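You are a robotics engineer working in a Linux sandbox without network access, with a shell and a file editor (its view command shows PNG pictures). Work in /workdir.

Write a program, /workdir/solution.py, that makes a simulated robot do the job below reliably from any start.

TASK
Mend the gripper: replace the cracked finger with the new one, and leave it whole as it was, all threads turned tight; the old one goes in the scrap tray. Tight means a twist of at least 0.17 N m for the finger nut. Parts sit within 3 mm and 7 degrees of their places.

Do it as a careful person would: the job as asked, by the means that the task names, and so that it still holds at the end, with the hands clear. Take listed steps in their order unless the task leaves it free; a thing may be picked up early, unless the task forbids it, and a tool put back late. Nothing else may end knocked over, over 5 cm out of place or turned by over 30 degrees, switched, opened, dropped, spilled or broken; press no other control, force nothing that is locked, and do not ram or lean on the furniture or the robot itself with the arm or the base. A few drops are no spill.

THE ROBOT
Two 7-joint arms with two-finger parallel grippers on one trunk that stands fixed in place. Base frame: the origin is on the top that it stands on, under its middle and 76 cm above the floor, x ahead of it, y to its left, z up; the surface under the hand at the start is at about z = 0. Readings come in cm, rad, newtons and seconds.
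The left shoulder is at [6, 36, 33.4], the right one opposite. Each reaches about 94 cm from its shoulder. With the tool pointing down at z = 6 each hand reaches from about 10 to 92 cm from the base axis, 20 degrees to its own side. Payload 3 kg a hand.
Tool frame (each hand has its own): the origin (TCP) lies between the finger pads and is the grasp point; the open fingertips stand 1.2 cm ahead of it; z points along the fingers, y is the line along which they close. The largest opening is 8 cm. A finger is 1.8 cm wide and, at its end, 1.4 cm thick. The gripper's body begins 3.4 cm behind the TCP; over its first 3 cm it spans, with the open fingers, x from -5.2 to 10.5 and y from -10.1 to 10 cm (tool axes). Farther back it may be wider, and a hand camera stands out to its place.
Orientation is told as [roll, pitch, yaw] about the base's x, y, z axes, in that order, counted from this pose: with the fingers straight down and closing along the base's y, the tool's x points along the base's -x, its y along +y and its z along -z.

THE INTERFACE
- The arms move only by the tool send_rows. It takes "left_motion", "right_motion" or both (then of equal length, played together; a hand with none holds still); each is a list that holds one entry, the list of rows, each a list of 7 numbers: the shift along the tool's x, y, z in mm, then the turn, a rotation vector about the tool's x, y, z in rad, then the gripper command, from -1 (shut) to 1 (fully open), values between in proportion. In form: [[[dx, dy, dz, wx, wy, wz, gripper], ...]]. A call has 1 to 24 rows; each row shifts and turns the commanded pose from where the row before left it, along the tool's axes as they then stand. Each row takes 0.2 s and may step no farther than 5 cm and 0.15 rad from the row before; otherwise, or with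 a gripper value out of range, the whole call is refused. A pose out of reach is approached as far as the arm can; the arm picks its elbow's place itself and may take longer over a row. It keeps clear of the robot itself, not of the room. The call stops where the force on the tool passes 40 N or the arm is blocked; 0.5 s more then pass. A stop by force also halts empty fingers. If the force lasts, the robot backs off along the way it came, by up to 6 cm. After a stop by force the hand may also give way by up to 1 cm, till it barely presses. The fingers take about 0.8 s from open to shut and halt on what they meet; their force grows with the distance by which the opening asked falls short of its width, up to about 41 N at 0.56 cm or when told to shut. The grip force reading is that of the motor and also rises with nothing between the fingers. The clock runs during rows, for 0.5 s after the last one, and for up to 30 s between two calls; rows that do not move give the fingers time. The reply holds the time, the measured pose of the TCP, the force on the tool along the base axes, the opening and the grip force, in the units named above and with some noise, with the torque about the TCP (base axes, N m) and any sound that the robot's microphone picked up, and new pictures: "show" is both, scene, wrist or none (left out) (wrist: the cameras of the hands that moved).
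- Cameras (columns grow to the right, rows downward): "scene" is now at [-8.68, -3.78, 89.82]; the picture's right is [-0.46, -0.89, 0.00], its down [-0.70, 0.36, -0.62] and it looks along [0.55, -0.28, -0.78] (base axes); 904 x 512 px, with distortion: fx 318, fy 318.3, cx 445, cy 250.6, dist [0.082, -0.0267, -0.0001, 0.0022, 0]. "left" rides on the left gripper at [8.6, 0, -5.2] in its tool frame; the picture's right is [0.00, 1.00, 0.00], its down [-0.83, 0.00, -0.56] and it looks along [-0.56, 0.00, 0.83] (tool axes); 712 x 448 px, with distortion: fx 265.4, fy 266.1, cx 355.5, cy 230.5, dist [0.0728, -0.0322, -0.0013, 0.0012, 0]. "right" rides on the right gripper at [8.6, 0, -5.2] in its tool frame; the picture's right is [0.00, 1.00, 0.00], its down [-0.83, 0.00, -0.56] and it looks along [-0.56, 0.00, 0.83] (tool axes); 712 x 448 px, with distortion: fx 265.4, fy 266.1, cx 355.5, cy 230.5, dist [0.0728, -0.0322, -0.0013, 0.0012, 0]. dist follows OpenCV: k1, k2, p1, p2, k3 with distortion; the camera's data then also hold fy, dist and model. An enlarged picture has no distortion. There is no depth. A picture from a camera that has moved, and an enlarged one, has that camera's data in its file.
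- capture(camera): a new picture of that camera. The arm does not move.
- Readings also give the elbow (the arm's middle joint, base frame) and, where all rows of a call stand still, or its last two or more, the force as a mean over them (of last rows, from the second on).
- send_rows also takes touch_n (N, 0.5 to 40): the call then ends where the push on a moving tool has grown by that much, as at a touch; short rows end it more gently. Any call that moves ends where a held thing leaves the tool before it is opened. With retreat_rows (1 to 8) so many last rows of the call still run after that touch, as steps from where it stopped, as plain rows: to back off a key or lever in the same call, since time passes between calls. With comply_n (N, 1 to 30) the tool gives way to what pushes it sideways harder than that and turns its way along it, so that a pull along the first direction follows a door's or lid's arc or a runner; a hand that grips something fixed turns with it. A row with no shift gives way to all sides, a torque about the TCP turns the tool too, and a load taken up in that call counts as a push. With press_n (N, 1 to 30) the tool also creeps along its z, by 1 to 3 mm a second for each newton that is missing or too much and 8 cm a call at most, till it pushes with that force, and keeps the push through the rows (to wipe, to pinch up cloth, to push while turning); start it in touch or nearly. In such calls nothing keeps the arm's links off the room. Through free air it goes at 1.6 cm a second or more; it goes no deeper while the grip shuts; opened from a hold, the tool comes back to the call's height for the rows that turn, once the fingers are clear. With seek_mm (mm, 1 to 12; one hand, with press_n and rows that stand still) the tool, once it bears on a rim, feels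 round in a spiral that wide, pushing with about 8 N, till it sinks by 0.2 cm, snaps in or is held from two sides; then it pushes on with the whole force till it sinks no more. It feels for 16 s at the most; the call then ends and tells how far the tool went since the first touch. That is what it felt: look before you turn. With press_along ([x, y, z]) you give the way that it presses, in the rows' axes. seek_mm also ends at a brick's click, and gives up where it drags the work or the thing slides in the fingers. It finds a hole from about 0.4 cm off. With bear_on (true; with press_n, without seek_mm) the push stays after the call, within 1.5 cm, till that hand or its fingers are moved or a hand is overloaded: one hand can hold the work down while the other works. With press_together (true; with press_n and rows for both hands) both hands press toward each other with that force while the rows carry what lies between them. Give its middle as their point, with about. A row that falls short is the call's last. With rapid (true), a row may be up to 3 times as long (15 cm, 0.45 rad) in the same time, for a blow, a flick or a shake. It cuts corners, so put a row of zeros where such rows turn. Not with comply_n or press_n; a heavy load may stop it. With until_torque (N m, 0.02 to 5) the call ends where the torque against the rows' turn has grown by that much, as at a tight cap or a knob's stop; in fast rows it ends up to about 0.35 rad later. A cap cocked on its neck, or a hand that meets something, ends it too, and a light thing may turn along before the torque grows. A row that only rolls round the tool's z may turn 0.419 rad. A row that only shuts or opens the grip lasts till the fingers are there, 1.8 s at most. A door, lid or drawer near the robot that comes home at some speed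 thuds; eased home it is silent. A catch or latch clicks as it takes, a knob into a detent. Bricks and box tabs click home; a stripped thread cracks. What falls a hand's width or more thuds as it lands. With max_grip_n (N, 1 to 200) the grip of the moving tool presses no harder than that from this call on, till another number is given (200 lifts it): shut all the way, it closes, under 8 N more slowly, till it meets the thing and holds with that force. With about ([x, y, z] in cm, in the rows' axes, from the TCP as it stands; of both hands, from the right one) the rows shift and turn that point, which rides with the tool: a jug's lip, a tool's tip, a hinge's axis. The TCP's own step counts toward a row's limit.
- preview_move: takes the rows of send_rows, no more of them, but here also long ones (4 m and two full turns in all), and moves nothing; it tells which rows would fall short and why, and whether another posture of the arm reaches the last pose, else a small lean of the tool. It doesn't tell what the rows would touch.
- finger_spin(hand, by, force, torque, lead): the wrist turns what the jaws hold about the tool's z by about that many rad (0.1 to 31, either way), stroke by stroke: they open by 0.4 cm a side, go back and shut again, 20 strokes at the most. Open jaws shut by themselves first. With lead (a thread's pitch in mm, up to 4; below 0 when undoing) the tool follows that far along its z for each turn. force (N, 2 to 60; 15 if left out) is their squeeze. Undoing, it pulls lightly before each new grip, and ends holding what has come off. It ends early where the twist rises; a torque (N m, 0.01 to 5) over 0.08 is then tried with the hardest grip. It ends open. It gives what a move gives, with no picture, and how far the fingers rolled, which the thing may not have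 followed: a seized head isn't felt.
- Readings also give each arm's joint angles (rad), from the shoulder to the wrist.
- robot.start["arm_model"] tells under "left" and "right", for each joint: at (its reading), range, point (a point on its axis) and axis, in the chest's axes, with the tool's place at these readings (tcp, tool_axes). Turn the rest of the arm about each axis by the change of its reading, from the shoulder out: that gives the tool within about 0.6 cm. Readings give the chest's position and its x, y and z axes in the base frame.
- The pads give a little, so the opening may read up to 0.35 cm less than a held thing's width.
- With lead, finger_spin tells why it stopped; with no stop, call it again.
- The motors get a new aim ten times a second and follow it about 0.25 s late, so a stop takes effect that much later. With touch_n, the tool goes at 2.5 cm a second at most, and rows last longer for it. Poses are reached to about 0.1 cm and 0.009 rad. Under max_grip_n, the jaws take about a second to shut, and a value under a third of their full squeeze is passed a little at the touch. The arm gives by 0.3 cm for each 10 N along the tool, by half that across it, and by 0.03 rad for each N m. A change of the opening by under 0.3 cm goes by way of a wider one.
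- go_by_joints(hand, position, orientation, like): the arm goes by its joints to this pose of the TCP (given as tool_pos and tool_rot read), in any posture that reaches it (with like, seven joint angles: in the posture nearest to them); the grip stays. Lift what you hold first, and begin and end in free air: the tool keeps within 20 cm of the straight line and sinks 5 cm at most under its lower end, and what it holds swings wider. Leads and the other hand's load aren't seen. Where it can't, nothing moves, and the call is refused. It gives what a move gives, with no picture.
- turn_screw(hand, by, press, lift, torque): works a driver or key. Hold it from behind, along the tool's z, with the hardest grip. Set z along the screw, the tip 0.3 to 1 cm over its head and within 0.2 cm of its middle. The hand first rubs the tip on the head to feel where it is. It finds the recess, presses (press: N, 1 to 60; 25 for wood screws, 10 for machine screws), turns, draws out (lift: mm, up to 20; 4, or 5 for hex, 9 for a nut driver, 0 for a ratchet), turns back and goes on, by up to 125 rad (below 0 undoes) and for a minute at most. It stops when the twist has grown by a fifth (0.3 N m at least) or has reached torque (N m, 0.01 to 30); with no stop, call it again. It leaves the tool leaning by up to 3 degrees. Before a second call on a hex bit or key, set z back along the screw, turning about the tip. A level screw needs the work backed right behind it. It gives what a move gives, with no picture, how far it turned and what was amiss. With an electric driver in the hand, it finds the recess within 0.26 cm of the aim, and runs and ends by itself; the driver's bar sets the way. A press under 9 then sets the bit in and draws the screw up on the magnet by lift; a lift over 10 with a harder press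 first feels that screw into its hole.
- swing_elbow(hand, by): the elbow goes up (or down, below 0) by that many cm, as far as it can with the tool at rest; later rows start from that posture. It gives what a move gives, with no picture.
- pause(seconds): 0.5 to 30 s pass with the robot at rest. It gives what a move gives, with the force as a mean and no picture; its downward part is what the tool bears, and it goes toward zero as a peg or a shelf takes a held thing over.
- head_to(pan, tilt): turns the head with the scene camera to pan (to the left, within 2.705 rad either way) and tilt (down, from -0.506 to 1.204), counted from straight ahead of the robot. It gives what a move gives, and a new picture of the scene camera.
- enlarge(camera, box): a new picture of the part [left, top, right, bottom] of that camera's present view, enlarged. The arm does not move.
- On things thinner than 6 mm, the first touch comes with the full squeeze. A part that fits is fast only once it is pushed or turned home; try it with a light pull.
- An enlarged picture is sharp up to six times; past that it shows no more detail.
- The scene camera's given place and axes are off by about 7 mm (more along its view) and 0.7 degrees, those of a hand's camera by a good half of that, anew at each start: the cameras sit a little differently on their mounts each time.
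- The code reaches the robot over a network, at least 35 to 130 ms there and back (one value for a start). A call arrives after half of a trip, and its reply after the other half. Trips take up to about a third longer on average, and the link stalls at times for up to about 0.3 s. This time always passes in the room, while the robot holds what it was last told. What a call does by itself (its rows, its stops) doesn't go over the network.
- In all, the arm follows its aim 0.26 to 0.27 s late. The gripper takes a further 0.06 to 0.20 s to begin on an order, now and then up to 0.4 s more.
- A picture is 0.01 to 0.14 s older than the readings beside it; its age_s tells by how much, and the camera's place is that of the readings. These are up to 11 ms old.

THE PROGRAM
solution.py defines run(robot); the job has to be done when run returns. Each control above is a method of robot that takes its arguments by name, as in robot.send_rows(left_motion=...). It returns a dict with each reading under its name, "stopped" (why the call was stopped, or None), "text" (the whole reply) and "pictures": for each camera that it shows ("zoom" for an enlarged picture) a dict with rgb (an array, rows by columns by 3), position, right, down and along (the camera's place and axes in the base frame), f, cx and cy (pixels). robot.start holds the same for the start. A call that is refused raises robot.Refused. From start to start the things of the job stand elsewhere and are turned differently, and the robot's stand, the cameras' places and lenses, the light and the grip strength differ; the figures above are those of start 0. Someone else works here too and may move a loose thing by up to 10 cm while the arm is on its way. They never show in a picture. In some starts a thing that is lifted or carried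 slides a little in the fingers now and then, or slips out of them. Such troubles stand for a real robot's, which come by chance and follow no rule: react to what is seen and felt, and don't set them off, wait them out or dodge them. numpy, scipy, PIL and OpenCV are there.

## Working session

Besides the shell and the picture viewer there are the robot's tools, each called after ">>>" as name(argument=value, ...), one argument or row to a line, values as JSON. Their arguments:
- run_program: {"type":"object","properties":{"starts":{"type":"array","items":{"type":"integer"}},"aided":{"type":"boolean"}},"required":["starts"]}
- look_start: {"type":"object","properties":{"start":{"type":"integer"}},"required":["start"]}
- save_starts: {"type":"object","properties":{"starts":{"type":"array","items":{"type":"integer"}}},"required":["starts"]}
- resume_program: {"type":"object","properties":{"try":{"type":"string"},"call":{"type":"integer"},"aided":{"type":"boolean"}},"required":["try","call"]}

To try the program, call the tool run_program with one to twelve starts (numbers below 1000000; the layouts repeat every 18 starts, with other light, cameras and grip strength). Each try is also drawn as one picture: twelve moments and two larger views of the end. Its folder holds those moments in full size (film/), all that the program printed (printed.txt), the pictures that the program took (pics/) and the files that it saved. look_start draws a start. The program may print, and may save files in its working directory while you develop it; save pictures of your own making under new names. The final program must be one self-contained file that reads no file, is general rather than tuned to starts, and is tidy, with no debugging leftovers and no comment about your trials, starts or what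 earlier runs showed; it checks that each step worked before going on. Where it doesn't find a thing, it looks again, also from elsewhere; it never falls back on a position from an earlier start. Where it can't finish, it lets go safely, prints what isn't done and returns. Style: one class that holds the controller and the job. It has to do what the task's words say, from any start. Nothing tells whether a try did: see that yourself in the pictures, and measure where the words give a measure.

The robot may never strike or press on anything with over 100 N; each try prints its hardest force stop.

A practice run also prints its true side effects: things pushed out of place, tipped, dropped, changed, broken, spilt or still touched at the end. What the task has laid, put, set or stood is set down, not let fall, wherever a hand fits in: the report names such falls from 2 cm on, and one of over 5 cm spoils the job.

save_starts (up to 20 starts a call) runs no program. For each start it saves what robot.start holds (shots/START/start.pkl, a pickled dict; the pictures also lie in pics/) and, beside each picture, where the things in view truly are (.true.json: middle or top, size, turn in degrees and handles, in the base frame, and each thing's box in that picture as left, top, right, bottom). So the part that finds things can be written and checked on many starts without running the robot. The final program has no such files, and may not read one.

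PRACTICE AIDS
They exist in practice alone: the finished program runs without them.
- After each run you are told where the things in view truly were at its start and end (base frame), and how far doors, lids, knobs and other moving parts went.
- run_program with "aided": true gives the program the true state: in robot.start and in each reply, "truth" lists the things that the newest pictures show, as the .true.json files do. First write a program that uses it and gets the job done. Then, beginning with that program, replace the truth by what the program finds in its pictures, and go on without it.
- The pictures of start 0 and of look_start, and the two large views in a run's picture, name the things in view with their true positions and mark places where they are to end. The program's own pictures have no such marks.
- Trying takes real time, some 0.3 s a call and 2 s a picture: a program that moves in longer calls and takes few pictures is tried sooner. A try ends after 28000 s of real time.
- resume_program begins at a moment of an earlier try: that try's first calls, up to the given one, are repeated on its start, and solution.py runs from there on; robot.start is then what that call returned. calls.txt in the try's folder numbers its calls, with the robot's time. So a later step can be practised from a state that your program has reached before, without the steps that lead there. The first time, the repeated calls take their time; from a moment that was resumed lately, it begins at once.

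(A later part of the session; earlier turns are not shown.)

```bash
cd /workdir && wc -l dev/sol.py && sed -n 1,420p dev/sol.py
```

```text
1452 dev/sol.py
"""Replaces the cracked finger of a parallel gripper that stands on a service board.

The right hand does the job and its camera does the looking. Every part is a few convex solids with a
colour: they are matched to pictures to find the part, and they are the obstacles that moves are planned
round. Lengths are in cm, angles in rad, and poses are 4 x 4 matrices in the base frame.
"""
from itertools import product
from types import SimpleNamespace as Record

import cv2
import numpy as np
from numpy.linalg import inv, norm
from scipy.ndimage import gaussian_filter1d
from scipy.optimize import least_squares
from scipy.spatial import ConvexHull
from scipy.spatial.transform import Rotation
LOG = open("log.txt", "w")  #D
import warnings; warnings.filterwarnings("ignore", "Gimbal")  #D
np.set_printoptions(precision=3, suppress=True, linewidth=200)  #D


# ---------------------------------------------------------------- geometry

def frame(at=(0, 0, 0), yaw=0.0, pitch=0.0, roll=0.0):
    pose = np.eye(4)
    pose[:3, :3], pose[:3, 3] = Rotation.from_euler("ZYX", [yaw, pitch, roll]).as_matrix(), at
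    return pose


def nudge(shift, turn):
    pose = np.eye(4)
    pose[:3, :3], pose[:3, 3] = cv2.Rodrigues(np.array(turn, float))[0], shift
    return pose


def turn_of(pose):
    return Rotation.from_matrix(pose[:3, :3]).as_rotvec()


def yaw_of(pose):
    return np.arctan2(pose[1, 0], pose[0, 0])


def apply(pose, points):
    return np.asarray(points, float) @ pose[:3, :3].T + pose[:3, 3]


def shifted(pose, shift):
    pose = pose.copy()
    pose[:3, 3] += shift
    return pose


def raised(pose, height):
    return shifted(pose, (0, 0, height))


def adjusted(pose, pivot, x):
    """The pose shifted by x[:3] and turned by x[3:6] about a pivot, both along the axes of that pivot."""
    return pivot @ nudge(x[:3], x[3:6]) @ inv(pivot) @ pose


def box(x0, x1, y0, y1, z0, z1):
    return np.array([[x, y, z] for x in (x0, x1) for y in (y0, y1) for z in (z0, z1)], float)


def lathe(*rings, sides=24):
    angles = np.arange(sides) * 2 * np.pi / sides
    return np.vstack([np.c_[r * np.cos(angles), r * np.sin(angles), np.full(sides, z)] for r, z in rings])


def placed(pose, solids):
    return [(apply(pose, corners), colour) for corners, colour in solids]


def corners_of(solids):
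    return np.vstack([corners for corners, _ in solids])


def size_of(kind):
    return norm(corners_of(kind.solids) - kind.middle, axis=1).max()


def crossing(eyes, rays):
    """The point nearest to some lines, and how far it is from the farthest of them."""
    across = [np.eye(3) - np.outer(ray, ray) / (ray @ ray) for ray in rays]
    point = np.linalg.solve(sum(across) + 1e-9 * np.eye(3), sum(a @ eye for a, eye in zip(across, eyes)))
    return point, max(norm(a @ (point - eye)) for a, eye in zip(across, eyes))


def planes_of(corners):
    return np.unique(ConvexHull(corners).equations.round(5), axis=0)


def skin(corners, gap):
    """Points about gap apart on the surface of the box round the corners."""
    low, high = corners.min(0), corners.max(0)
    axes = [np.linspace(a, b, int(np.ceil((b - a) / gap)) + 1) for a, b in zip(low, high)]
    points = np.stack(np.meshgrid(*axes), -1).reshape(-1, 3)
    return points[((points == low) | (points == high)).any(1)]


def first(items):
    return items[0]


def ramp(x, low, high):
    return np.clip((x - low) / (high - low), 0, 1)


# ---------------------------------------------------------------- the hand and the parts

FINGERS_DOWN = np.diag([-1.0, 1.0, -1.0, 1.0])
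PAD = box(-0.9, 0.9, 0, 1.4, -0.9, 1.27)
KNUCKLE = box(-1.05, 1.05, 0.4, 2.6, -3.4, -1.4)
HAND_BODY = np.vstack([skin(box(-2.5, 2.5, -10.2, 10.2, -10, -3.4), 1.0),
                       skin(box(-5.4, -2.5, -2.5, 2.5, -10, -4.6), 1.0),
                       skin(box(2.5, 10.6, -2.5, 2.5, -10, -4.4), 1.0),
                       lathe((5, -11), (7.5, -12.5), (10, -13), (10, -15), (9, -18), (9, -22), sides=40)])


def grasps(at, yaws, leans, backs, width, opening, cost=0.0):
    """Tool poses in a part's frame: the jaws shut on the origin of the pose at, which lies back ahead of the TCP."""
    return [Record(pose=at @ frame(yaw=yaw, pitch=lean) @ FINGERS_DOWN @ frame((0, 0, -back)), width=width,
                   opening=opening, cost=cost + 0.5 * abs(lean) + 0.4 * k)
            for yaw in yaws for lean in leans for k, back in enumerate(backs)]


def either_way(*angles):
    return [sign * angle for angle in angles for sign in (1, -1)]


def finger(colour, pad_colour):
    """Origin under the plate, between its holes; x points away from the blade."""
    blade = np.array([[x, y, z] for x, z in ((-4.8, 0), (-3.3, 0), (-3.3, 0.8), (-4.8, 6.4), (-4.12, 6.4))
                      for y in (-1.19, 1.19)])
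    leans = [0, *either_way(0.3, 0.6, 0.9, 1.15)]
    return Record(
        colour=colour, middle=(-1.8, 0, 2.2), force=40, turns=[np.eye(4)], marks=[(-2.2, y, 0.8) for y in (-2.3, 2.3)],
        solids=[(box(-3.4, 1.47, -3.28, 3.28, 0, 0.8), colour), (blade, colour),
                (box(-5.1, -4.8, -1.1, 1.1, 3.2, 6.2), pad_colour)],
        rests=[(0, 0, -1), (-1, 0, -0.094), (0, 0.937, 0.35), (0, -0.937, 0.35), (0.708, 0, 0.706)],
        grasps=grasps(frame((-4.45, 0, 5.2)), (0, np.pi), leans, (0.5, 1.1), 2.38, 3.8)
        + grasps(frame((-4.48, 0, 5.0), pitch=-0.033), either_way(np.pi / 2), leans, [0.5], 1.2, 2.8, cost=0.8)
        + grasps(frame((-4.3, 0, 3.6), pitch=-1.8), (0, np.pi), leans[:5], [0.4], 2.38, 3.8, cost=1.5))


OLD_FINGER, NEW_FINGER = finger("beige", "beige"), finger("blue", None)
BAR = Record(
    colour="red", middle=(0, 0, 0.6), force=30, marks=[(0, 0, 1.2)],
    solids=[(box(-0.87, 0.87, -3.28, 3.28, 0, 1.2), "red")],
    turns=[frame((0, 0, 0.6), yaw, pitch) @ frame((0, 0, -0.6)) for yaw in (0, np.pi) for pitch in (0, np.pi)],
    rests=[(0, 0, -1), (1, 0, 0), (0, 1, 0)],
    # The pads stay a gap above the bar's underside, as the finger beneath it is just as wide.
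    grasps=[grasps(frame((0.25 * np.sign(lean), 0, gap - apply(frame(pitch=lean) @ FINGERS_DOWN, PAD)[:, 2].min())),
                   [0], [lean], [0], 6.56, 8, cost)[0]
            for lean in either_way(0.2, 0.5, 0.8, 1.05) for gap, cost in ((0.25, 0), (0.45, 0.4))])
NUT = Record(
    colour="brass", middle=(0, 0, 1.8), force=25, marks=[(0, 0, 3.2)],
    solids=[(lathe((0.8, 0), (0.8, 1.9)), "brass"), (lathe((1.17, 1.9), (1.17, 2.98), (1.05, 3.2)), "brass")],
    turns=[frame(yaw=k * np.pi / 8) for k in range(16)],
    rests=[(0, 0, -1), (0.98, 0, -0.19), (1, 0, 0), (0, 0, 1)],
    grasps=grasps(frame((0, 0, 2.55)), [0], [0, *either_way(0.3, 0.55, 0.8, 1.05)], (0.45, 0.8), 2.3, 3.6)
    + grasps(frame((0, 0, 0.6)), [0], either_way(2.1, 2.35, 2.6), [1.0], 1.6, 3.6))
TRAY_FLOOR = 0.45
TRAY = Record(
    colour="red", middle=(0, 0, 1.5), turns=[np.eye(4), frame(yaw=np.pi)], rests=[(0, 0, -1)],
    solids=[(box(-5.3, 5.3, -7.8, 7.8, 0, TRAY_FLOOR), "red")] + [
        (apply(frame(yaw=k * np.pi / 2), [(out - inner, side * (along - 0.6), z) for inner in (0, 0.4) for side in (1, -1)
                                          for out, along, z in ((x - 0.7, y - 0.7, 0), (x, y, 3))]), "red")
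        for k, (x, y) in enumerate(((6, 8.5), (8.5, 6)) * 2)])

# The gripper's frame lies on top of its carriages, with x toward the cracked finger.
GRIPPER_HEIGHT, BOARD_THICKNESS = 8.8, 0.9
HOUSING = [(box(-9.5, 9.5, -3.7, 3.7, -GRIPPER_HEIGHT, -0.1), None),
           (box(-7.8, 7.8, -5.1, 5.1, -GRIPPER_HEIGHT, -7.6), None)]
STUD_X, STUD_Y, STUD_TOP = 6.8, 2.3, 3.2
BAR_SEAT, NUT_SEAT = 0.8, 2.0
THREAD_LENGTH, THREAD_PITCH = 0.7, 0.1
TIGHT = 0.17
TIGHTENING_GRIP = 32  # N; the pads slip at about twice that twist, which spares the thread
NUT_OPENING = 3.1


class GripperRepair:
    def __init__(self, robot):
        self.robot = robot
        self.now = robot.start
        self.aim = self.tool()
        self.opening = self.jaw_order = 8
        self.arm = self.now["arm_model"]["right"]
        self.chest = np.eye(4)
        self.chest[:3, :3], self.chest[:3, 3] = np.transpose(self.now["chest axes"]), self.now["chest position"]
        self.shoulder = apply(self.chest, self.arm["point"][0])
        self.lens = self.now["pictures"]["right"]
        self.mount = inv(self.aim) @ self.camera_pose(self.lens)
        self.mount_error = np.eye(4)
        self.white, self.board_warmth = None, 0.0
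        self.gripper = self.board = self.held = None
        self.keep_out = []
        self.rearward = []  # the yaw at which the jaws hide nothing of the board from the camera, once it is known

        def part(name, kind, seat, state="mounted"):
            return Record(name=name, kind=kind, seat=seat, state=state, pose=None, hold=None, grasp=None, width=None)

        near, far = frame((STUD_X, 0, 0)), frame((-STUD_X, 0, 0), np.pi)
        self.old = part("cracked finger", OLD_FINGER, near)
        self.new = part("new finger", NEW_FINGER, near, "lost")
        self.bar = part("clamp bar", BAR, raised(near, BAR_SEAT))
        self.nuts, self.far_nuts = ([part("finger nut", NUT, side @ frame((0, y, NUT_SEAT))) for y in (-STUD_Y, STUD_Y)]
                                    for side in (near, far))
        self.tray = part("scrap tray", TRAY, None, "lost")
        self.parts = [self.old, self.new, self.bar, *self.nuts, *self.far_nuts, self.tray,
                      part("sound finger", NEW_FINGER, far), part("clamp bar", BAR, raised(far, BAR_SEAT))]
        self.truth = {}  #D

    def log(self, *words):  #D
        print(f"{self.now['t']:7.1f}", *words, file=LOG, flush=True)  #D
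    def pp(self, pose):  #D
        return np.r_[pose[:3, 3], np.degrees(Rotation.from_matrix(pose[:3, :3]).as_euler("ZYX"))].round(2)  #D
    def note_truth(self, reply):  #D
        now = {}  #D
        for x in reply.get("truth", []):  #D
            if "centre" in x and x["name"] in ("finger nut", "clamp bar", "cracked finger", "new finger", "gripper", "scrap tray", "gripper leaflet"):  #D
                now.setdefault(x["name"], []).append((*x["centre"], x["yaw"], x["tilt"]))  #D
        for name, items in now.items():  #D
            old = self.truth.setdefault(name, [])  #D
            for it in items:  #D
                if not any(norm(np.subtract(it[:3], o[:3])) < 0.35 and abs(it[4] - o[4]) < 3 for o in old):  #D
                    self.log("      TRUE", name, it); old.append(it)  #D
    def draw(self, view, solids, tag):  #D
        im = np.ascontiguousarray(view.rgb.astype(np.uint8)[:, :, ::-1])  #D
        for corners, colour in solids:  #D
            cv2.polylines(im, [cv2.convexHull((self.project(view, corners) * 16).astype(np.int32))], True, (0, 255, 0), 1, cv2.LINE_AA, 4)  #D
        cv2.imwrite(f"d{self.now['t']:07.1f}_{tag}.jpg", im)  #D
    # ------------------------------------------------------------ moving

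    def tool(self, hand="right"):
        roll, pitch, yaw = self.now[hand + "_tool_rot"]
        return frame(self.now[hand + "_tool_pos"], yaw, pitch, roll) @ FINGERS_DOWN

    def azimuth(self, at):
        return np.arctan2(at[1] - self.shoulder[1], at[0] - self.shoulder[0])

    def yaw_range(self, at):
        """The least and the greatest yaw that the wrist allows over a point, with some room to spare."""
        low, high = self.arm["range"][6]
        return self.azimuth(at) - high + 0.45, self.azimuth(at) - low - 0.35

    def angles(self, pose):
        """Yaw, pitch and roll of a tool pose, the yaw counted the way the wrist can turn."""
        yaw, pitch, roll = Rotation.from_matrix((pose @ FINGERS_DOWN)[:3, :3]).as_euler("ZYX")
        middle = np.mean(self.yaw_range(pose[:3, 3]))
        return np.array([middle + (yaw - middle + np.pi) % (2 * np.pi) - np.pi, pitch, roll])

    def posture(self, pose):
        """Joint angles that reach a pose with the elbow on top, and how far they stay from their limits."""
        azimuth = self.azimuth(pose[:3, 3])
        joints = np.array([azimuth, 0.3, 0, 2.0, 0, 0.9, azimuth - self.angles(pose)[0]])
        home = np.eye(4)
        home[:3, :3], home[:3, 3] = np.transpose(self.arm["tool_axes"]), self.arm["tcp"]
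        for _ in range(25):
            chain, lines = self.chest, []
            for point, axis, angle in zip(self.arm["point"], np.array(self.arm["axis"]), joints - self.arm["at"]):
                lines.append((apply(chain, point), chain[:3, :3] @ axis))
                chain = chain @ nudge(point, axis * angle) @ nudge(np.negative(point), (0, 0, 0))
            tool = chain @ home
            error = np.r_[(pose[:3, 3] - tool[:3, 3]) / 30, turn_of(pose @ inv(tool))]
            if norm(error) < 0.003:
                low, high = np.transpose(self.arm["range"])
                return joints, min((joints - low).min(), (high - joints).min(), joints[3] - 0.55)
            points, axes = np.transpose(lines, (1, 0, 2))
            jacobian = np.c_[np.cross(axes, tool[:3, 3] - points) / 30, axes].T
            jacobian[:, 2] = 0
            joints += np.clip(np.linalg.lstsq(jacobian, error, rcond=None)[0], -0.4, 0.4)
        return joints, -1.0

    def path(self, start, goal, step, turn):
        angles = self.angles(start)
        shift, change = goal[:3, 3] - start[:3, 3], self.angles(goal) - angles
        count = int(max(1, np.ceil(norm(shift) / step), np.ceil(abs(change).sum() / turn)))
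        return [frame(start[:3, 3] + shift * k / count, *(angles + change * k / count)) @ FINGERS_DOWN
                for k in range(1, count + 1)]

    def send(self, steps, **options):
        """Plays steps (shift, turn) given in the tool's axes. False if a touch or twist that was asked for ended them."""
        for k in range(0, len(steps), 24):
            rows = [[*map(float, np.r_[shift * 10, turn].round(3)), round(self.jaw_order / 4 - 1, 3)]
                    for shift, turn in steps[k:k + 24]]
            self.now = self.robot.send_rows(right_motion=[rows], **options)
            self.note_truth(self.now)  #D
            extra = [l for l in self.now["text"].split("\n") if not l.startswith(("t:", "left", "right_", "chest", "head", "right joints", "stopped", "stops so far"))]  #D
            if extra or self.now["stopped"]: self.log("   ..", (self.now["stopped"] or "")[:110], extra, self.now["right_ft_force"])  #D
            for shift, turn in steps[k:k + 24]:
                self.aim = self.aim @ nudge(shift, turn)
            stopped = self.now["stopped"] or ""
            short = "out of reach" in self.now["text"] or norm(self.tool()[:3, 3] - self.aim[:3, 3]) > 1.5
            if stopped or short:
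                self.aim = self.tool()
            if self.held and ("left the tool" in stopped or self.now["right_grip_width"] < 0.6 * self.held.width):
                part, self.held = self.held, None
                part.state, part.pose = "lost", self.tool() @ part.hold
                raise RuntimeError(f"the {part.name} slipped out of the hand")
            if stopped and options.keys() & {"touch_n", "until_torque", "seek_mm"}:
                return False
            if stopped or short:
                raise RuntimeError("the arm did not get to its goal")
        return True

    def move(self, *goals, step=4.0, still=0, **options):
        """Goes through the poses in straight lines."""
        steps, aim, rest = [], self.aim, (np.zeros(3), np.zeros(3))
        for goal in goals:
            if np.allclose(goal, aim, atol=0.004):
                continue
            steps += [rest] * bool(steps)
            for pose in self.path(aim, goal, step, 0.14):
                change = inv(aim) @ pose
                steps.append((change[:3, 3].round(2), turn_of(change).round(3)))
                aim = aim @ nudge(*steps[-1])
        return self.send(steps + [rest] * still or [rest], **options)

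    def roll(self, angle, advance=0.0, **options):
        """Turns about the tool's z (clockwise from above for angles over 0) and advances along it."""
        shares = np.linspace(0, 1, int(abs(angle) / 0.41) + 2)
        shifts, turns = np.diff((shares * advance).round(2)), np.diff((shares * angle).round(3))
        return self.send([(np.array([0, 0, s]), np.array([0, 0, t])) for s, t in zip(shifts, turns)], **options)

    def open_jaws(self, width):
        self.opening = self.jaw_order = width
        self.move(still=1)

    def shut_jaws(self, force):
        self.jaw_order = 0
        self.move(max_grip_n=force)
        self.opening = self.now["right_grip_width"]
        return self.opening

    def straighten(self):
        """Puts the elbow back on top. The hand swings wide meanwhile, so this is done high up and well out."""
        azimuth = self.azimuth(self.aim[:3, 3])
        pose = frame(self.shoulder + (62 * np.cos(azimuth), 62 * np.sin(azimuth), 5), azimuth) @ FINGERS_DOWN
        self.move(raised(self.aim, max(0, pose[2, 3] - self.aim[2, 3])), pose)
        self.now = self.robot.go_by_joints(hand="right", position=pose[:3, 3].tolist(), orientation=[0, 0, float(azimuth)],
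                                           like=self.posture(pose)[0].tolist())
        self.log("   straightened", self.now["right_joint angles"], self.now["stopped"])  #D
        self.aim = self.tool()
        if self.now["stopped"]:
            raise RuntimeError("the arm was stopped while it changed its posture")

    def route(self, goal, inward):
        """Corners of the lowest clear way to a pose, its middle drawn that far toward the shoulder, and poses on it."""
        walls, points, ends = self.walls(aloft=True), self.hand_points(), [self.aim, goal]
        if inward:
            middle = self.path(self.aim, goal, 1, 0.1)
            middle = middle[len(middle) // 2]
            azimuth = self.azimuth(middle[:3, 3])
            ends.insert(1, shifted(middle, (-inward * np.cos(azimuth), -inward * np.sin(azimuth), 0)))
        for height in np.arange(min(pose[2, 3] for pose in ends), 70, 0.5):
            corners = [raised(pose, max(0, height - pose[2, 3])) for pose in ends]
            poses = corners[:1] + [pose for leg in zip(corners, corners[1:]) for pose in self.path(*leg, 1.5, 0.12)]
            if all(self.room(pose, points, walls) > 0.9 for pose in poses):
                return corners, poses
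        raise RuntimeError("there is no clear way for the hand")

    def travel(self, goal, opening=None):
        """Goes up, across and down to a pose, no higher than it takes to clear everything."""
        if abs(self.now["right_joint angles"][2]) > 0.9 and not self.held:
            self.log("   POSTURE", self.now["right_joint angles"])  #D
            self.straighten()
        if opening:
            self.opening = self.jaw_order = opening
        for inward in (0, 8, 16):
            corners, poses = self.route(goal, inward)
            if all(self.posture(pose)[1] > 0 for pose in poses[3::4]):
                break
        if inward: self.log("   inward", inward)  #D
        self.move(*corners, goal, step=3 if self.held else 4, still=1)

    def approach(self, goal, point=(0, 0, 0), tolerance=0.05):
        """Comes down to a pose in short steps that take out the arm's play at a point of the tool's frame."""
        bias = np.zeros(3)
        for k, height in enumerate((1.0, 0.6, 0.3, 0, 0, 0)):
            if not self.move(shifted(raised(goal, height), bias), step=0.5, still=1, touch_n=4):
                return False
            error = apply(raised(goal, height), point) - apply(self.tool(), point)
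            if k >= 3 and norm(error[:2]) < tolerance:
                break
            bias += 0.7 * error
        self.log("   approach", k, error.round(2), "q3", self.now["right_joint angles"][2])  #D
        return True

    # ------------------------------------------------------------ keeping clear

    def level(self):
        """Height of the board's top."""
        return self.gripper[2, 3] - GRIPPER_HEIGHT

    def studs(self, side):
        """The stretch of the two studs of one side that no part covers."""
        found = []
        for y in (-STUD_Y, STUD_Y):
            on = [p.kind for p in self.parts if p.state == "mounted" and p.seat[0, 3] * side > 0 and p.seat[1, 3] * y > -1]
            if not any(kind is NUT for kind in on):
                low = (0, BAR_SEAT, NUT_SEAT)[len(on)]
                stud = lathe((0.29, low), (0.29, STUD_TOP - 0.1), (0.21, STUD_TOP), sides=12)
                found.append((stud + (side * STUD_X, y, 0), "steel"))
        return found

    def solids(self, without=()):
        """Everything whose place is known, apart from what the hand holds."""
        if self.gripper is None:
            return []
        found = placed(self.gripper, HOUSING + self.studs(1))
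        for part in self.parts:
            if part.state in ("mounted", "loose") and not any(part is other for other in without):
                found += placed(part.pose, part.kind.solids)
        return found

    def walls(self, without=(), aloft=False, sunk=0.0):
```

```bash
cd /workdir && sed -n 420,940p dev/sol.py
```

```text
    def walls(self, without=(), aloft=False, sunk=0.0):
        """The obstacles as bounding planes, each drawn down to the table. Aloft, all low things count as one slab."""
        shapes = [corners for corners, _ in self.solids(without)] + self.keep_out
        if self.gripper is not None:
            shapes.append(box(-200, 200, -200, 200, -1, self.level() + (6.8 if aloft else 0)))
        shapes = [np.vstack([corners - (0, 0, sunk), corners * (1, 1, 0) - (0, 0, 20)]) for corners in shapes]
        return [(corners.min(0) - 2, corners.max(0) + 2, planes_of(corners)) for corners in shapes]

    @staticmethod
    def jaws(opening):
        return [((shape + (0, opening / 2, 0)) * (1, side, 1), None) for shape in (PAD, KNUCKLE) for side in (1, -1)]

    def hand_points(self, opening=None):
        """Points on the hand and its load, each with the extra room it needs."""
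        jaws = np.vstack([skin(corners, 0.5) for corners, _ in self.jaws(opening or self.opening)])
        if self.held and not opening:
            jaws = np.vstack([jaws] + [apply(self.held.hold, skin(c, 0.6)) for c, _ in self.held.kind.solids])
        return np.vstack([jaws, HAND_BODY]), np.r_[np.zeros(len(jaws)), np.full(len(HAND_BODY), 0.4)]

    @staticmethod
    def room(pose, points, walls):
        """How far the points stay from the walls, up to 2 cm."""
        places, least = apply(pose, points[0]), 2.0
        for low, high, planes in walls:
            near = ((places > low) & (places < high)).all(1)
            if near.any():
                least = min(least, ((places[near] @ planes[:, :3].T + planes[:, 3]).max(1) - points[1][near]).min())
        return least

    def above(self, pose, height, room=1.0, opening=None):
        """The pose raised by that height at least, and till the hand is that far over everything."""
        walls, points = self.walls(aloft=True), self.hand_points(opening)
        while self.room(raised(pose, height - room + 1), points, walls) < 1:
            height += 0.5
        return raised(pose, height)

    def strain(self, pose, opening, walls):
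        """What speaks against putting the hand at a pose from above: 0 for nothing, infinite where it cannot go."""
        lean = np.arccos(np.clip(-pose[2, 2], -1, 1))
        if lean > 1.2:
            return np.inf
        points = self.hand_points(opening)
        if self.room(pose, points, walls) < 0.08:
            return np.inf
        spare = min(self.posture(pose)[1], self.posture(raised(pose, 6))[1])
        if spare < 0.1:
            return np.inf
        body = self.room(pose, (HAND_BODY, np.zeros(len(HAND_BODY))), walls)
        return lean + 1.5 * max(0, 0.5 - spare) + 0.5 * max(0, 1.6 - body)

    # ------------------------------------------------------------ pictures

    @staticmethod
    def camera_pose(picture):
        pose = np.eye(4)
        left, _, right = np.linalg.svd(np.transpose([picture["right"], picture["down"], picture["along"]]))
        pose[:3, :3], pose[:3, 3] = left @ right, picture["position"]
        return pose

    def picture(self, points=None, margin=10):
        """An enlarged picture of the points, or the hand camera's whole view."""
        self.move(still=2)
        size = np.array(self.lens["rgb"].shape[1::-1])
        low, high = np.zeros(2), size
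        if points is not None:
            seen = apply(inv(self.tool() @ self.mount @ self.mount_error), points)
            rays = np.clip(seen[:, :2] / np.maximum(seen[:, 2:], 1), -1.3, 1.3)
            square, (k1, k2) = (rays ** 2).sum(1, keepdims=True), self.lens["dist"][:2]
            pixels = rays * (1 + k1 * square + k2 * square ** 2) * self.lens["f"] + (self.lens["cx"], self.lens["cy"])
            low = np.clip(pixels.min(0) - margin, 0, size - 40)
            high = np.clip(pixels.max(0) + margin, low + 40, size)
        reply = self.robot.enlarge(camera="right", box=[int(v) for v in (*low, *high)])
        self.note_truth(reply)  #D
        self.mount = inv(self.tool()) @ self.camera_pose(reply["pictures"]["zoom"])
        return self.view_of(reply["pictures"]["zoom"])

    def view_of(self, picture):
        """A picture with its camera, the solids of the jaws, and how well each pixel fits each part's colour."""
        rgb = np.asarray(picture["rgb"], np.float32)
        soft = cv2.GaussianBlur(rgb, (0, 0), 1.0) + 10
        red, blue = np.log(soft[..., 0] / soft[..., 1]), np.log(soft[..., 2] / soft[..., 1])
        if self.white is None:
            grey = (abs(red) < 0.15) & (abs(blue) < 0.15) & (soft[..., 1] > 80)
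            self.white = np.median(red[grey]), np.median(blue[grey])
        red, blue = red - self.white[0], blue - self.white[1]
        colours = {"blue": ramp(blue - red, 0.3, 0.55), "red": ramp(red, 0.55, 0.8),
                   "brass": ramp(-blue, 0.15, 0.33) * ramp(red / np.maximum(-blue, 0.1), 0.46, 0.36),
                   "beige": ramp(red - blue - self.board_warmth, 0.06, 0.11) * ramp(np.maximum(red, -1.4 * blue), 0.55, 0.4),
                   "grey": ramp(np.hypot(red, blue), 0.2, 0.1)}
        nominal = self.camera_pose(picture)
        tool = nominal @ inv(self.mount)
        return Record(rgb=rgb, colours=colours, warmth=red - blue, f=picture["f"],
                      centre=np.array([picture["cx"], picture["cy"]]), nominal=nominal, camera=nominal @ self.mount_error,
                      tool=tool, jaws=placed(tool, self.jaws(self.opening)),
                      load=placed(tool @ self.held.hold, self.held.kind.solids) if self.held else [])

    @staticmethod
    def project(view, points):
        seen = (points - view.camera[:3, 3]) @ view.camera[:3, :3]
        return seen[..., :2] / np.maximum(seen[..., 2:], 0.5) * view.f + view.centre

    @staticmethod
    def rays(view, pixels):
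        """Directions through the pixels, scaled to a depth of one."""
        return np.c_[(pixels - view.centre) / view.f, np.ones(len(pixels))] @ view.camera[:3, :3].T

    def sample(self, view, image, points):
        pixels = self.project(view, points).astype(np.float32)
        return cv2.remap(image.astype(np.float32), pixels[..., 0], pixels[..., 1], cv2.INTER_LINEAR)

    @staticmethod
    def meets(origin, rays, planes, depth):
        """Which rays enter a solid before that depth."""
        slope = rays @ planes[:, :3].T
        reach = -(planes[:, :3] @ origin + planes[:, 3] + 0.01) / np.where(slope == 0, 1e-9, slope)
        enter, leave = np.where(slope < 0, reach, 0).max(1), np.where(slope >= 0, reach, np.inf).min(1)
        return (enter < leave) & (enter < depth)

    def edges(self, view, pixels, normals, colour, reach):
        """Seeks, along each normal, the edge where the colour ends. Gives its place and whether there is one."""
        offsets = np.arange(-reach - 4, reach + 4.01, 0.5)
        lines = (pixels[:, None] + offsets[:, None] * normals[:, None]).astype(np.float32)

        def along(image):
            return cv2.remap(image.astype(np.float32), lines[..., 0], lines[..., 1], cv2.INTER_LINEAR,
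                             borderMode=cv2.BORDER_REPLICATE)

        rgb = along(view.rgb)
        slope = norm(gaussian_filter1d(rgb, 2.0, axis=1, order=1), axis=2)
        if colour == "steel":
            ends = 0.6 + 0.4 * (rgb[:, :-16].sum(2) < rgb[:, 16:].sum(2))
        else:
            fits = along(view.colours[colour])
            ends = np.clip(fits[:, :-16] - fits[:, 16:], 0, 1)
        before, here, after = slope[:, 7:-9], slope[:, 8:-8], slope[:, 9:-7]
        peak = (here >= before) & (here > after)
        best = (np.sqrt(here) * ends * peak * (1 - 0.5 * (offsets[8:-8] / reach) ** 2)).argmax(1)
        at = np.arange(len(pixels)), best
        offset = offsets[best + 8] + 0.25 * (before - after)[at] / np.minimum((before - 2 * here + after)[at], -1e-6)
        return pixels + normals * offset[:, None], (ends[at] > 0.4) & peak[at] & (here[at] > 2)

    def outline(self, view, solids, others, reach):
        """Pairs points on the visible outline of the solids with edges in the picture."""
        everything = solids + others + view.jaws + view.load
        planes = [planes_of(corners) for corners, _ in everything]
        eye, size, rows = view.camera[:3, 3], np.array(view.rgb.shape[1::-1]), [np.zeros((0, 9))]
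        for k, (corners, colour) in enumerate(solids):
            if colour is None:
                continue
            flat = self.project(view, corners)
            start = cv2.convexHull(flat.astype(np.float32), returnPoints=False)[:, 0]
            end = np.roll(start, -1)
            lengths = norm(flat[end] - flat[start], axis=1)
            marks = np.r_[0, np.cumsum(lengths)]
            way = np.arange(2.5, min(marks[-1], 5000), 5)
            side = np.searchsorted(marks, way) - 1
            i, j, share = start[side], end[side], (way - marks[side]) / lengths[side]
            points = corners[i] + (corners[j] - corners[i]) * share[:, None]
            pixels, depth = self.project(view, points), (points - eye) @ view.camera[:3, 2]
            normals = (flat[j] - flat[i])[:, ::-1] * (1, -1) / lengths[side, None]
            normals *= np.sign(((pixels - flat.mean(0)) * normals).sum(1))[:, None]
            free = (pixels > 3).all(1) & (pixels < size - 4).all(1)
            outside, inside = self.rays(view, pixels + 3 * normals), self.rays(view, pixels - 3 * normals)
            for m, (_, other) in enumerate(everything):
                if m != k and free.any():
                    free &= ~self.meets(eye, outside, planes[m], np.inf if other == colour else depth - 0.3)
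                    free &= ~self.meets(eye, inside, planes[m], depth - 0.3)
            if free.any():
                found, valid = self.edges(view, pixels[free], normals[free], colour, reach)
                base = sum(len(earlier) for earlier, _ in solids[:k])
                rows.append(np.c_[i[free] + base, j[free] + base, share[free], found, normals[free], valid,
                                  np.full(len(valid), k)])
        rows = np.vstack(rows)
        return Record(i=rows[:, 0].astype(int), j=rows[:, 1].astype(int), share=rows[:, 2:3], found=rows[:, 3:5],
                      normals=rows[:, 5:7], valid=rows[:, 7] > 0, solid=rows[:, 8].astype(int))

    def misfit(self, view, solids, pairs):
        corners = corners_of(solids)
        points = corners[pairs.i] + (corners[pairs.j] - corners[pairs.i]) * pairs.share
        return ((self.project(view, points) - pairs.found) * pairs.normals).sum(1)

    def solve(self, views, pairs, model, x, spread, scale):
        def residuals(x):
            errors = np.concatenate([self.misfit(v, model(x, v), p)[p.valid] for v, p in zip(views, pairs)])
            return np.r_[np.sign(errors) * scale * np.sqrt(np.log1p((errors / scale) ** 2)), x / spread]

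        return least_squares(residuals, x, x_scale=np.minimum(spread, 1), max_nfev=12).x

    def fit(self, views, model, spread, others=(), reaches=(25, 12, 6, 4), x=None):
        """The parameters, expected within their spread of zero, that lay model(x, view) on the pictures' edges."""
        spread = np.array(spread, float)
        x = np.zeros(len(spread)) if x is None else x
        for reach in reaches:
            pairs = [self.outline(view, model(x, view), list(others), reach) for view in views]
            x = self.solve(views, pairs, model, x, spread, max(0.7, reach / 6))
        return x

    def support(self, views, solids, others):
        """The share of the solids' visible outline that the pictures bear out."""
        good = total = 0
        for view in views:
            pairs = self.outline(view, solids, others, 5)
            slack = max(2.0, 0.05 * view.f / norm(corners_of(solids).mean(0) - view.camera[:3, 3]))
            good += (pairs.valid & (abs(self.misfit(view, solids, pairs)) < slack)).sum()
            total += len(pairs.valid)
        return good / max(total, 25)

    def paint(self, view, solids, shape, colour=None):
        """Where the solids show that colour, or without one where they show at all."""
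        mask = np.zeros(shape, np.uint8)
        depths = [(corners - view.camera[:3, 3]) @ view.camera[:3, 2] for corners, _ in solids]
        for k in np.argsort([-depth.mean() for depth in depths]):
            if depths[k].min() > 0.5:
                hull = cv2.convexHull((self.project(view, solids[k][0]) * 16).astype(np.int32))
                cv2.fillConvexPoly(mask, hull, int(colour is None or solids[k][1] == colour), shift=4)
        return mask > 0

    def cutout(self, view, part, middle):
        """A small copy of the picture round a point: where it has the part's colour, and where the part could show."""
        colour, eye = part.kind.colour, view.camera[:3, 3]
        scale = 32 * max(1, (middle - eye) @ view.camera[:3, 2]) / (size_of(part.kind) * view.f)
        offset = 48 - self.project(view, middle) * scale
        cut = Record(camera=view.camera, f=view.f * scale, centre=view.centre * scale + offset)
        shrink = np.c_[np.eye(2) * scale, offset]
        hiding = [(corners, other) for corners, other in self.solids([part]) + view.jaws + view.load
                  if other == colour or (corners[:, 2].max() > middle[2] + 1
                                         and norm(corners.mean(0) - eye) < norm(middle - eye))]
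        cut.open = ((cv2.warpAffine(np.ones(view.rgb.shape[:2], np.uint8), shrink, (96, 96)) > 0)
                    & (cv2.dilate(self.paint(cut, hiding, (96, 96)).astype(np.uint8), np.ones((3, 3))) == 0))
        seen = (cv2.warpAffine(view.colours[colour], shrink, (96, 96)) > 0.5) & cut.open
        _, labels = cv2.connectedComponents(cv2.morphologyEx(seen.astype(np.uint8), cv2.MORPH_OPEN, np.ones((3, 3))))
        cut.seen = np.isin(labels, labels[30:66, 30:66]) & (labels > 0)
        return cut

    def likeness(self, cut, part, pose):
        """How well the part at that pose covers what shows of its colour (0 to 1), and its drawn shape."""
        drawn = self.paint(cut, placed(pose, part.kind.solids), (96, 96), part.kind.colour)
        shown = drawn & cut.open
        return (shown & cut.seen).sum() / max((shown | cut.seen).sum(), 0.5 * drawn.sum(), 1), shown

    # ------------------------------------------------------------ finding things

    @staticmethod
    def resting(kind, rest, at, yaw):
        """The pose of a part that lies with the direction rest downward, its middle over the point at."""
        down = np.array(rest) / norm(rest)
        axis = np.cross(down, (0, 0, -1)) if abs(down[2]) < 0.999 else np.array([0, 1.0, 0])
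        pose = frame(yaw=yaw) @ nudge((0, 0, 0), axis / norm(axis) * np.arccos(-down[2]))
        middle, bottom = apply(pose, kind.middle), apply(pose, corners_of(kind.solids))[:, 2].min()
        return shifted(pose, (at[0] - middle[0], at[1] - middle[1], at[2] - bottom))

    def patches(self, view, part):
        """Patches of a part's colour that nothing known explains: the ray through each, and its area at depth one."""
< truncated lines 254-284 >
...)[None, ::-1])[0] for cut, mask in zip(cuts, masks)]
            return crossing([cut.camera[:3, 3] for cut in cuts], rays)[0]

        def centred(pose):
            pose = shifted(pose, target - apply(pose, kind.middle))
            shown = [self.likeness(cut, part, pose)[1] for cut in cuts]
            if all(mask.any() for mask in shown):
                pose = shifted(pose, target - centre(shown))
            return np.mean([self.likeness(cut, part, pose)[0] for cut in cuts]), pose

        target, found = centre([cut.seen for cut in cuts]), []
        for rest in kind.rests:
            best = max((centred(self.resting(kind, rest, middle, yaw)) for yaw in np.arange(24) * np.pi / 12), key=first)
            for turn in turns:
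                for axis in np.vstack([np.eye(3)[::-1], -np.eye(3)[::-1]]):
                    tried = centred(nudge((0, 0, 0), axis * turn) @ best[1])
                    if tried[0] > best[0] + 0.015 * (axis[2] == 0):
                        best = tried
            found.append(best)
        return sorted(found, key=first, reverse=True)

    def refine(self, views, part, pose):
        """Fits a loose part to the edges in the pictures. With only one of them, its height and tilt stay."""
        pivot, others = frame(apply(pose, part.kind.middle)), self.solids([part])
        freedom = 0.5 if len(views) > 1 else 0.02
        x = self.fit(views, lambda x, _: placed(adjusted(pose, pivot, x), part.kind.solids),
                     [1, 1, freedom, freedom / 8, freedom / 8, 0.3], others)
        pose = adjusted(pose, pivot, x)
        support = self.support(views, placed(pose, part.kind.solids), others)
        self.log("   refine", part.name, self.pp(pose), "mid", apply(pose, part.kind.middle).round(2), "tilt", round(np.degrees(np.arccos(pose[2, 2]))), "moved", x.round(2), "support", round(support, 2))  #D
        self.draw(views[0], placed(pose, part.kind.solids), f"refine{support:.2f}")  #D
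        return support, pose

    def looking(self, target, yaw, lean, distance, across=(0, 0)):
        """The tool pose that shows a point from that distance, off the picture's middle by across."""
        pose = frame(yaw=yaw, pitch=lean) @ FINGERS_DOWN
        camera, ray = pose @ self.mount, np.r_[across, 1]
        return shifted(pose, target - camera[:3, 3] - camera[:3, :3] @ ray / norm(ray) * distance)

    def look_down(self, x, y, height):
        """Holds the camera high over a point, or as near to it as the arm reaches, looking straight down."""
        target = np.array([x, y, 0.0])
        for inward, yaw in product(np.arange(12) * 0.05, self.rearward + [self.azimuth(target)]):
            pose = self.looking(target + inward * (self.shoulder - target) * (1, 1, 0), yaw,
                                np.arcsin(-self.mount[0, 2]), height)
            if self.posture(pose)[1] > 0.15:
                break
        self.travel(self.above(pose, 0))

    def close_views(self, part, pose):
        """Two pictures of a loose part from different sides."""
        target, views, walls = apply(pose, part.kind.middle), [], self.walls(aloft=True)
        blocks = [planes_of(corners) for corners, _ in self.solids([part])]
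        corners, points, yaw = apply(pose, corners_of(part.kind.solids)), self.hand_points(), self.angles(self.aim)[0]
        options = []
        for heading in np.linspace(*self.yaw_range(target), 12):
            for lean, distance in ((0.15, 20), (0.3, 26), (0.5, 24), (0, 30), (0.6, 32)):
                tool = self.looking(target, heading, lean, distance, (0, -0.1))
                eye = (tool @ self.mount)[:3, 3]
                if self.room(tool, points, walls) > 1 and self.posture(tool)[1] > 0.15:
                    hidden = np.any([self.meets(eye, corners - eye, planes, 0.97) for planes in blocks], 0).mean()
                    options.append((4 * hidden + distance / 20 + lean + 0.1 * abs(heading - yaw),
                                    (eye - target) / distance, tool))
        for _ in range(2):
            if options:
                _, sight, tool = min(options, key=first)
                options = [option for option in options if norm(option[1] - sight) > 0.5]
                self.travel(tool)
                views.append(self.picture(corners, 30))
        return views

    def search(self, part):
        """Looks for a loose part from above, first round where it was last, then all over the board and beside it."""
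        last = self.gripper[:3, 3] if part.pose is None else part.pose[:3, 3]
        spots = [last + self.gripper[:3, :3] @ (x, y, 0) for x, y in ((0, -8), (10, 2), (-10, 0), (0, 10))]
        spots += [apply(self.gripper, (x, y, 0)) for x, y in ((18, 8), (28, -6), (12, -18), (-8, -18), (-24, -6), (-10, 8))]
        part.state, views, doubtful = "lost", [], []
        for x, y, _ in spots:
            self.look_down(x, y, 42)
            view = self.picture(box(x - 26, x + 26, y - 26, y + 26, 0, 0))
            leads = []
            for pair in ([view, other] for other in views[::-1] if norm(other.camera[:3, 3] - view.camera[:3, 3]) > 8):
                for point in self.sightings(pair, part):
                    if all(norm(point - lead[2]) > 2 for lead in leads + doubtful):
                        leads += [(*guess, point, pair) for guess in self.guesses(pair, part, point)[:1] if guess[0] > 0.5]
            views.append(view)
            self.log("  search", part.name, [(round(l[0], 2), l[2].round(1)) for l in leads])  #D
            for _, pose, point, pair in sorted(leads, key=first, reverse=True)[:3]:
                doubtful.append((*self.confirm(part, pose, pair), point))
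                if doubtful[-1][0] > 0.7:
                    return self.found(part, doubtful[-1][1])
        certainty, pose, _ = max(doubtful, key=first, default=(0, None, None))
        if certainty < 0.55:
            raise RuntimeError(f"the {part.name} is nowhere to be seen")
        self.found(part, pose)

    def confirm(self, part, pose, far_views):
        """Takes a close look at what seems to be the part. Gives how sure it is (0 to 1), and its pose."""
        views, best = (self.close_views(part, pose) + far_views)[:2], (0, pose)
        guesses = self.guesses(views, part, apply(pose, part.kind.middle), (0.4, 0.25, 0.15, 0.08))
        self.log("   guesses", [round(g[0], 2) for g in guesses])  #D
        for guess in [guess for likeness, guess in guesses[:3] if likeness > 0.5]:
            support, pose = self.refine(views, part, guess)
            if apply(pose, corners_of(part.kind.solids))[:, 2].min() > self.level() - BOARD_THICKNESS - 0.6:
                best = max(best, ((support + min(self.shows(view, part, pose) for view in views)) / 2, pose), key=first)
        self.log("   confirm", part.name, round(best[0], 2))  #D
        return best

    def found(self, part, pose):
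        """Notes where a part is: back on its studs, or loose."""
        part.state, part.pose = "loose", pose
        if part is self.tray:
            part.pose = frame((*apply(pose, TRAY.middle)[:2], self.level()), yaw_of(pose))
            return
        for turn in part.kind.turns:
            off = inv(self.gripper @ part.seat) @ pose @ turn
            if (norm(off[:2, 3]) < 0.3 and off[2, 2] > 0.99 and abs(yaw_of(off)) < 0.2
                    and -0.3 < off[2, 3] < 0.3 + THREAD_LENGTH * (part.kind is NUT)):
                part.state, part.pose = "mounted", raised(self.gripper @ part.seat, max(0, off[2, 3]) * (part.kind is NUT))
        self.log("  FOUND", part.name, part.state, apply(pose, part.kind.middle).round(2), self.pp(pose))  #D

    def shows(self, view, part, pose):
        """How well a picture's colours bear out that the part is at that pose (0 to 1)."""
        likeness = self.likeness(self.cutout(view, part, apply(pose, part.kind.middle)), part, pose)[0]
        self.log("   shows", part.name, round(likeness, 2))  #D
        return likeness

    def review(self):
        """Looks whether the loose things are still where they were, and finds those that are not."""
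        if all(part.state != "lost" for part in self.parts):
            self.look_down(*self.board.mean(0), 46)
            view = self.picture(np.c_[self.board, np.zeros(4)], 25)
            for part in [p for p in self.parts if p.state == "loose"]:
                if self.shows(view, part, part.pose) < (0.62 if part is self.tray else 0.4):
                    part.state = "lost"
        for part in self.parts:
            if part.state == "lost":
                self.search(part)

    def place_gripper(self, pose):
        for part in self.parts:
            if part.state == "mounted":
                part.pose = pose @ (part.seat if part.pose is None else inv(self.gripper) @ part.pose)
        self.gripper = pose

    def spot_gripper(self, view):
        """The level pose at which the colours of the mounted parts fit a picture from above best."""
        cell, eye = 0.4, view.camera[:3, 3]
        grid = np.stack(np.meshgrid(*[np.arange(-100, 101) * cell] * 2, [0]), -1)[:, :, 0] + eye * (1, 1, 0)
        height = BOARD_THICKNESS + GRIPPER_HEIGHT if self.gripper is None else self.gripper[2, 3]
        marks = {}
        for part in self.parts:
            for mark in apply(part.seat, part.kind.marks) if part.state == "mounted" else ():
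                colour = part.kind.colour
                image = 1 - view.colours["blue"] if colour == "beige" else view.colours[colour]
                layer = cv2.blur(self.sample(view, image, grid + (0, 0, height + mark[2])), (3, 3))
                marks.setdefault(colour, []).append((mark * (1, 1, 0), layer))
        best = (0, None)
        yaws = np.arange(120) * np.pi / 60 if self.gripper is None else yaw_of(self.gripper) + np.linspace(-1, 1, 41)
        for yaw in yaws:
            score = np.prod([np.mean([np.roll(layer, -(apply(frame(yaw=yaw), mark)[1::-1] / cell).round().astype(int), (0, 1))
                                      for mark, layer in group], 0) for group in marks.values()], 0)
            score = cv2.GaussianBlur(score, (0, 0), 1)
            if score.max() > best[0]:
                best = score.max(), frame(grid[np.unravel_index(score.argmax(), score.shape)] + (0, 0, height), yaw)
        self.log("  spot_gripper", round(best[0], 2), best[1] is not None and self.pp(best[1]))  #D
        return best[1] if best[0] > 0.12 else None

    def assembly(self, pose):
        """The mounted parts on a gripper at that pose. The cracked finger stands out too little to be fitted."""
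        return [(corners, None if part is self.old else colour) for part in self.parts if part.state == "mounted"
                for corners, colour in placed(pose @ part.seat, part.kind.solids)]

    def find_gripper(self):
        """Looks over the right arm's side of the table, from several places if need be. Gives the wide picture."""
        for out, aside in ((47, 8), (45, 28), (42, -10), (30, 10), (60, 14)):
            self.look_down(self.shoulder[0] + out, self.shoulder[1] + aside, 52)
            wide = self.picture()
            guess = self.spot_gripper(wide)
            if guess is None:
                continue
            view = self.picture(corners_of(self.assembly(guess)), 20)
            x = self.fit([view], lambda x, _: self.assembly(guess @ frame(x[:3], x[3])), [2, 2, 0.3, 0.2])
            pose = guess @ frame(x[:3], x[3])
            support = self.support([view], self.assembly(pose), [])
            self.log("  gripper", self.pp(pose), round(support, 2)); self.draw(view, self.assembly(pose), "gripper")  #D
            if support > 0.4:
                self.place_gripper(pose)
                return wide
        raise RuntimeError("the gripper is nowhere to be seen")

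    def find_board(self, view):
        """Outlines the even grey patch round the gripper, and the leaflet that leans back behind it."""
        cell, ground = 0.5, raised(self.gripper, -GRIPPER_HEIGHT)
        plan = np.stack(np.meshgrid(*[np.arange(-90, 91) * cell] * 2, [0]), -1)[:, :, 0]
        grid, distance = apply(ground, plan), norm(plan, axis=2)
        grey, light = self.sample(view, view.colours["grey"], grid) > 0.5, self.sample(view, view.rgb[..., 1], grid)
        light /= np.median(light[grey & (distance > 8) & (distance < 14)])

        def areas(mask):
            return cv2.connectedComponents(cv2.morphologyEx(mask.astype(np.uint8), cv2.MORPH_OPEN, np.ones((5, 5))))[1]

        labels = areas(grey & (light > 0.72))
        patch = np.isin(labels, labels[distance < 10]) & (labels > 0)
        self.board_warmth = np.median(self.sample(view, view.warmth, grid)[patch])
        self.board = cv2.boxPoints(cv2.minAreaRect(grid[patch][:, :2].astype(np.float32)))
        side = np.sign(inv(self.gripper)[1, 3])
        self.rearward = [yaw_of(self.gripper) + side * np.pi / 2]
        behind = plan[..., 1] * side > (plan[patch][:, 1] * side).max() + 1.5
        labels = areas(grey & (light > 0.45) & behind)
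        sizes = np.bincount(labels[labels > 0], minlength=1) * cell ** 2
        foot = plan[labels == sizes.argmax() if sizes.max() > 250 else behind]
        foot = foot[ConvexHull(foot[:, :2]).vertices]
        self.keep_out = [apply(ground, np.vstack([foot + (x * wide, back * side, z) for x in (-1, 1) for wide, back, z
                                                  in ((1, -0.5, 0), (3, 6.5, 27), (3, 50, 27))]))]
        self.log("  board", apply(inv(self.gripper), np.c_[self.board, np.zeros(4)])[:, :2].round(1).tolist(), side, sizes.max(), foot[:, :2].tolist())  #D

    def calibrate(self):
        """Measures how the camera sits on the hand, from views of the gripper that differ in every way."""
        start, middle, views, pairs = self.gripper, apply(self.gripper, (0, 0, 3)), [], []
        for turn, lean, distance, across in ((-1.8, 0.55, 30, (0.55, -0.1)), (-1.8, 0.25, 28, (-0.55, -0.3)),
                                             (-0.3, 0, 22, (0, -0.25)), (1.3, 0, 23, (0.3, -0.35)),
                                             (1.3, 0.7, 30, (-0.3, -0.1)), (2.3, 0.15, 22, (0, -0.25))):
            pose = self.above(self.looking(middle, np.mean(self.yaw_range(middle)) + turn, lean, distance, across), 0, 2)
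            if self.posture(pose)[1] < 0.1:
                continue
            self.travel(pose)
            view = self.picture(corners_of(self.assembly(start)), 18)
            x = self.fit([view], lambda x, _: self.assembly(start @ nudge(x[:3], x[3:])), [1, 1, 1, 0.02, 0.02, 0.05],
                         reaches=(50, 30, 15, 8))
            views.append(view)
            pairs.append(self.outline(view, self.assembly(start @ nudge(x[:3], x[3:])), [], 6))
        mounted = [part for part in self.parts if part.state == "mounted"]

        def poses(x):
            gripper = start @ frame(x[6:9], x[9])
            return [gripper @ part.seat @ nudge((a, b, 0), (0, 0, c)) for part, (a, b, c) in zip(mounted, x[10:].reshape(-1, 3))]
```

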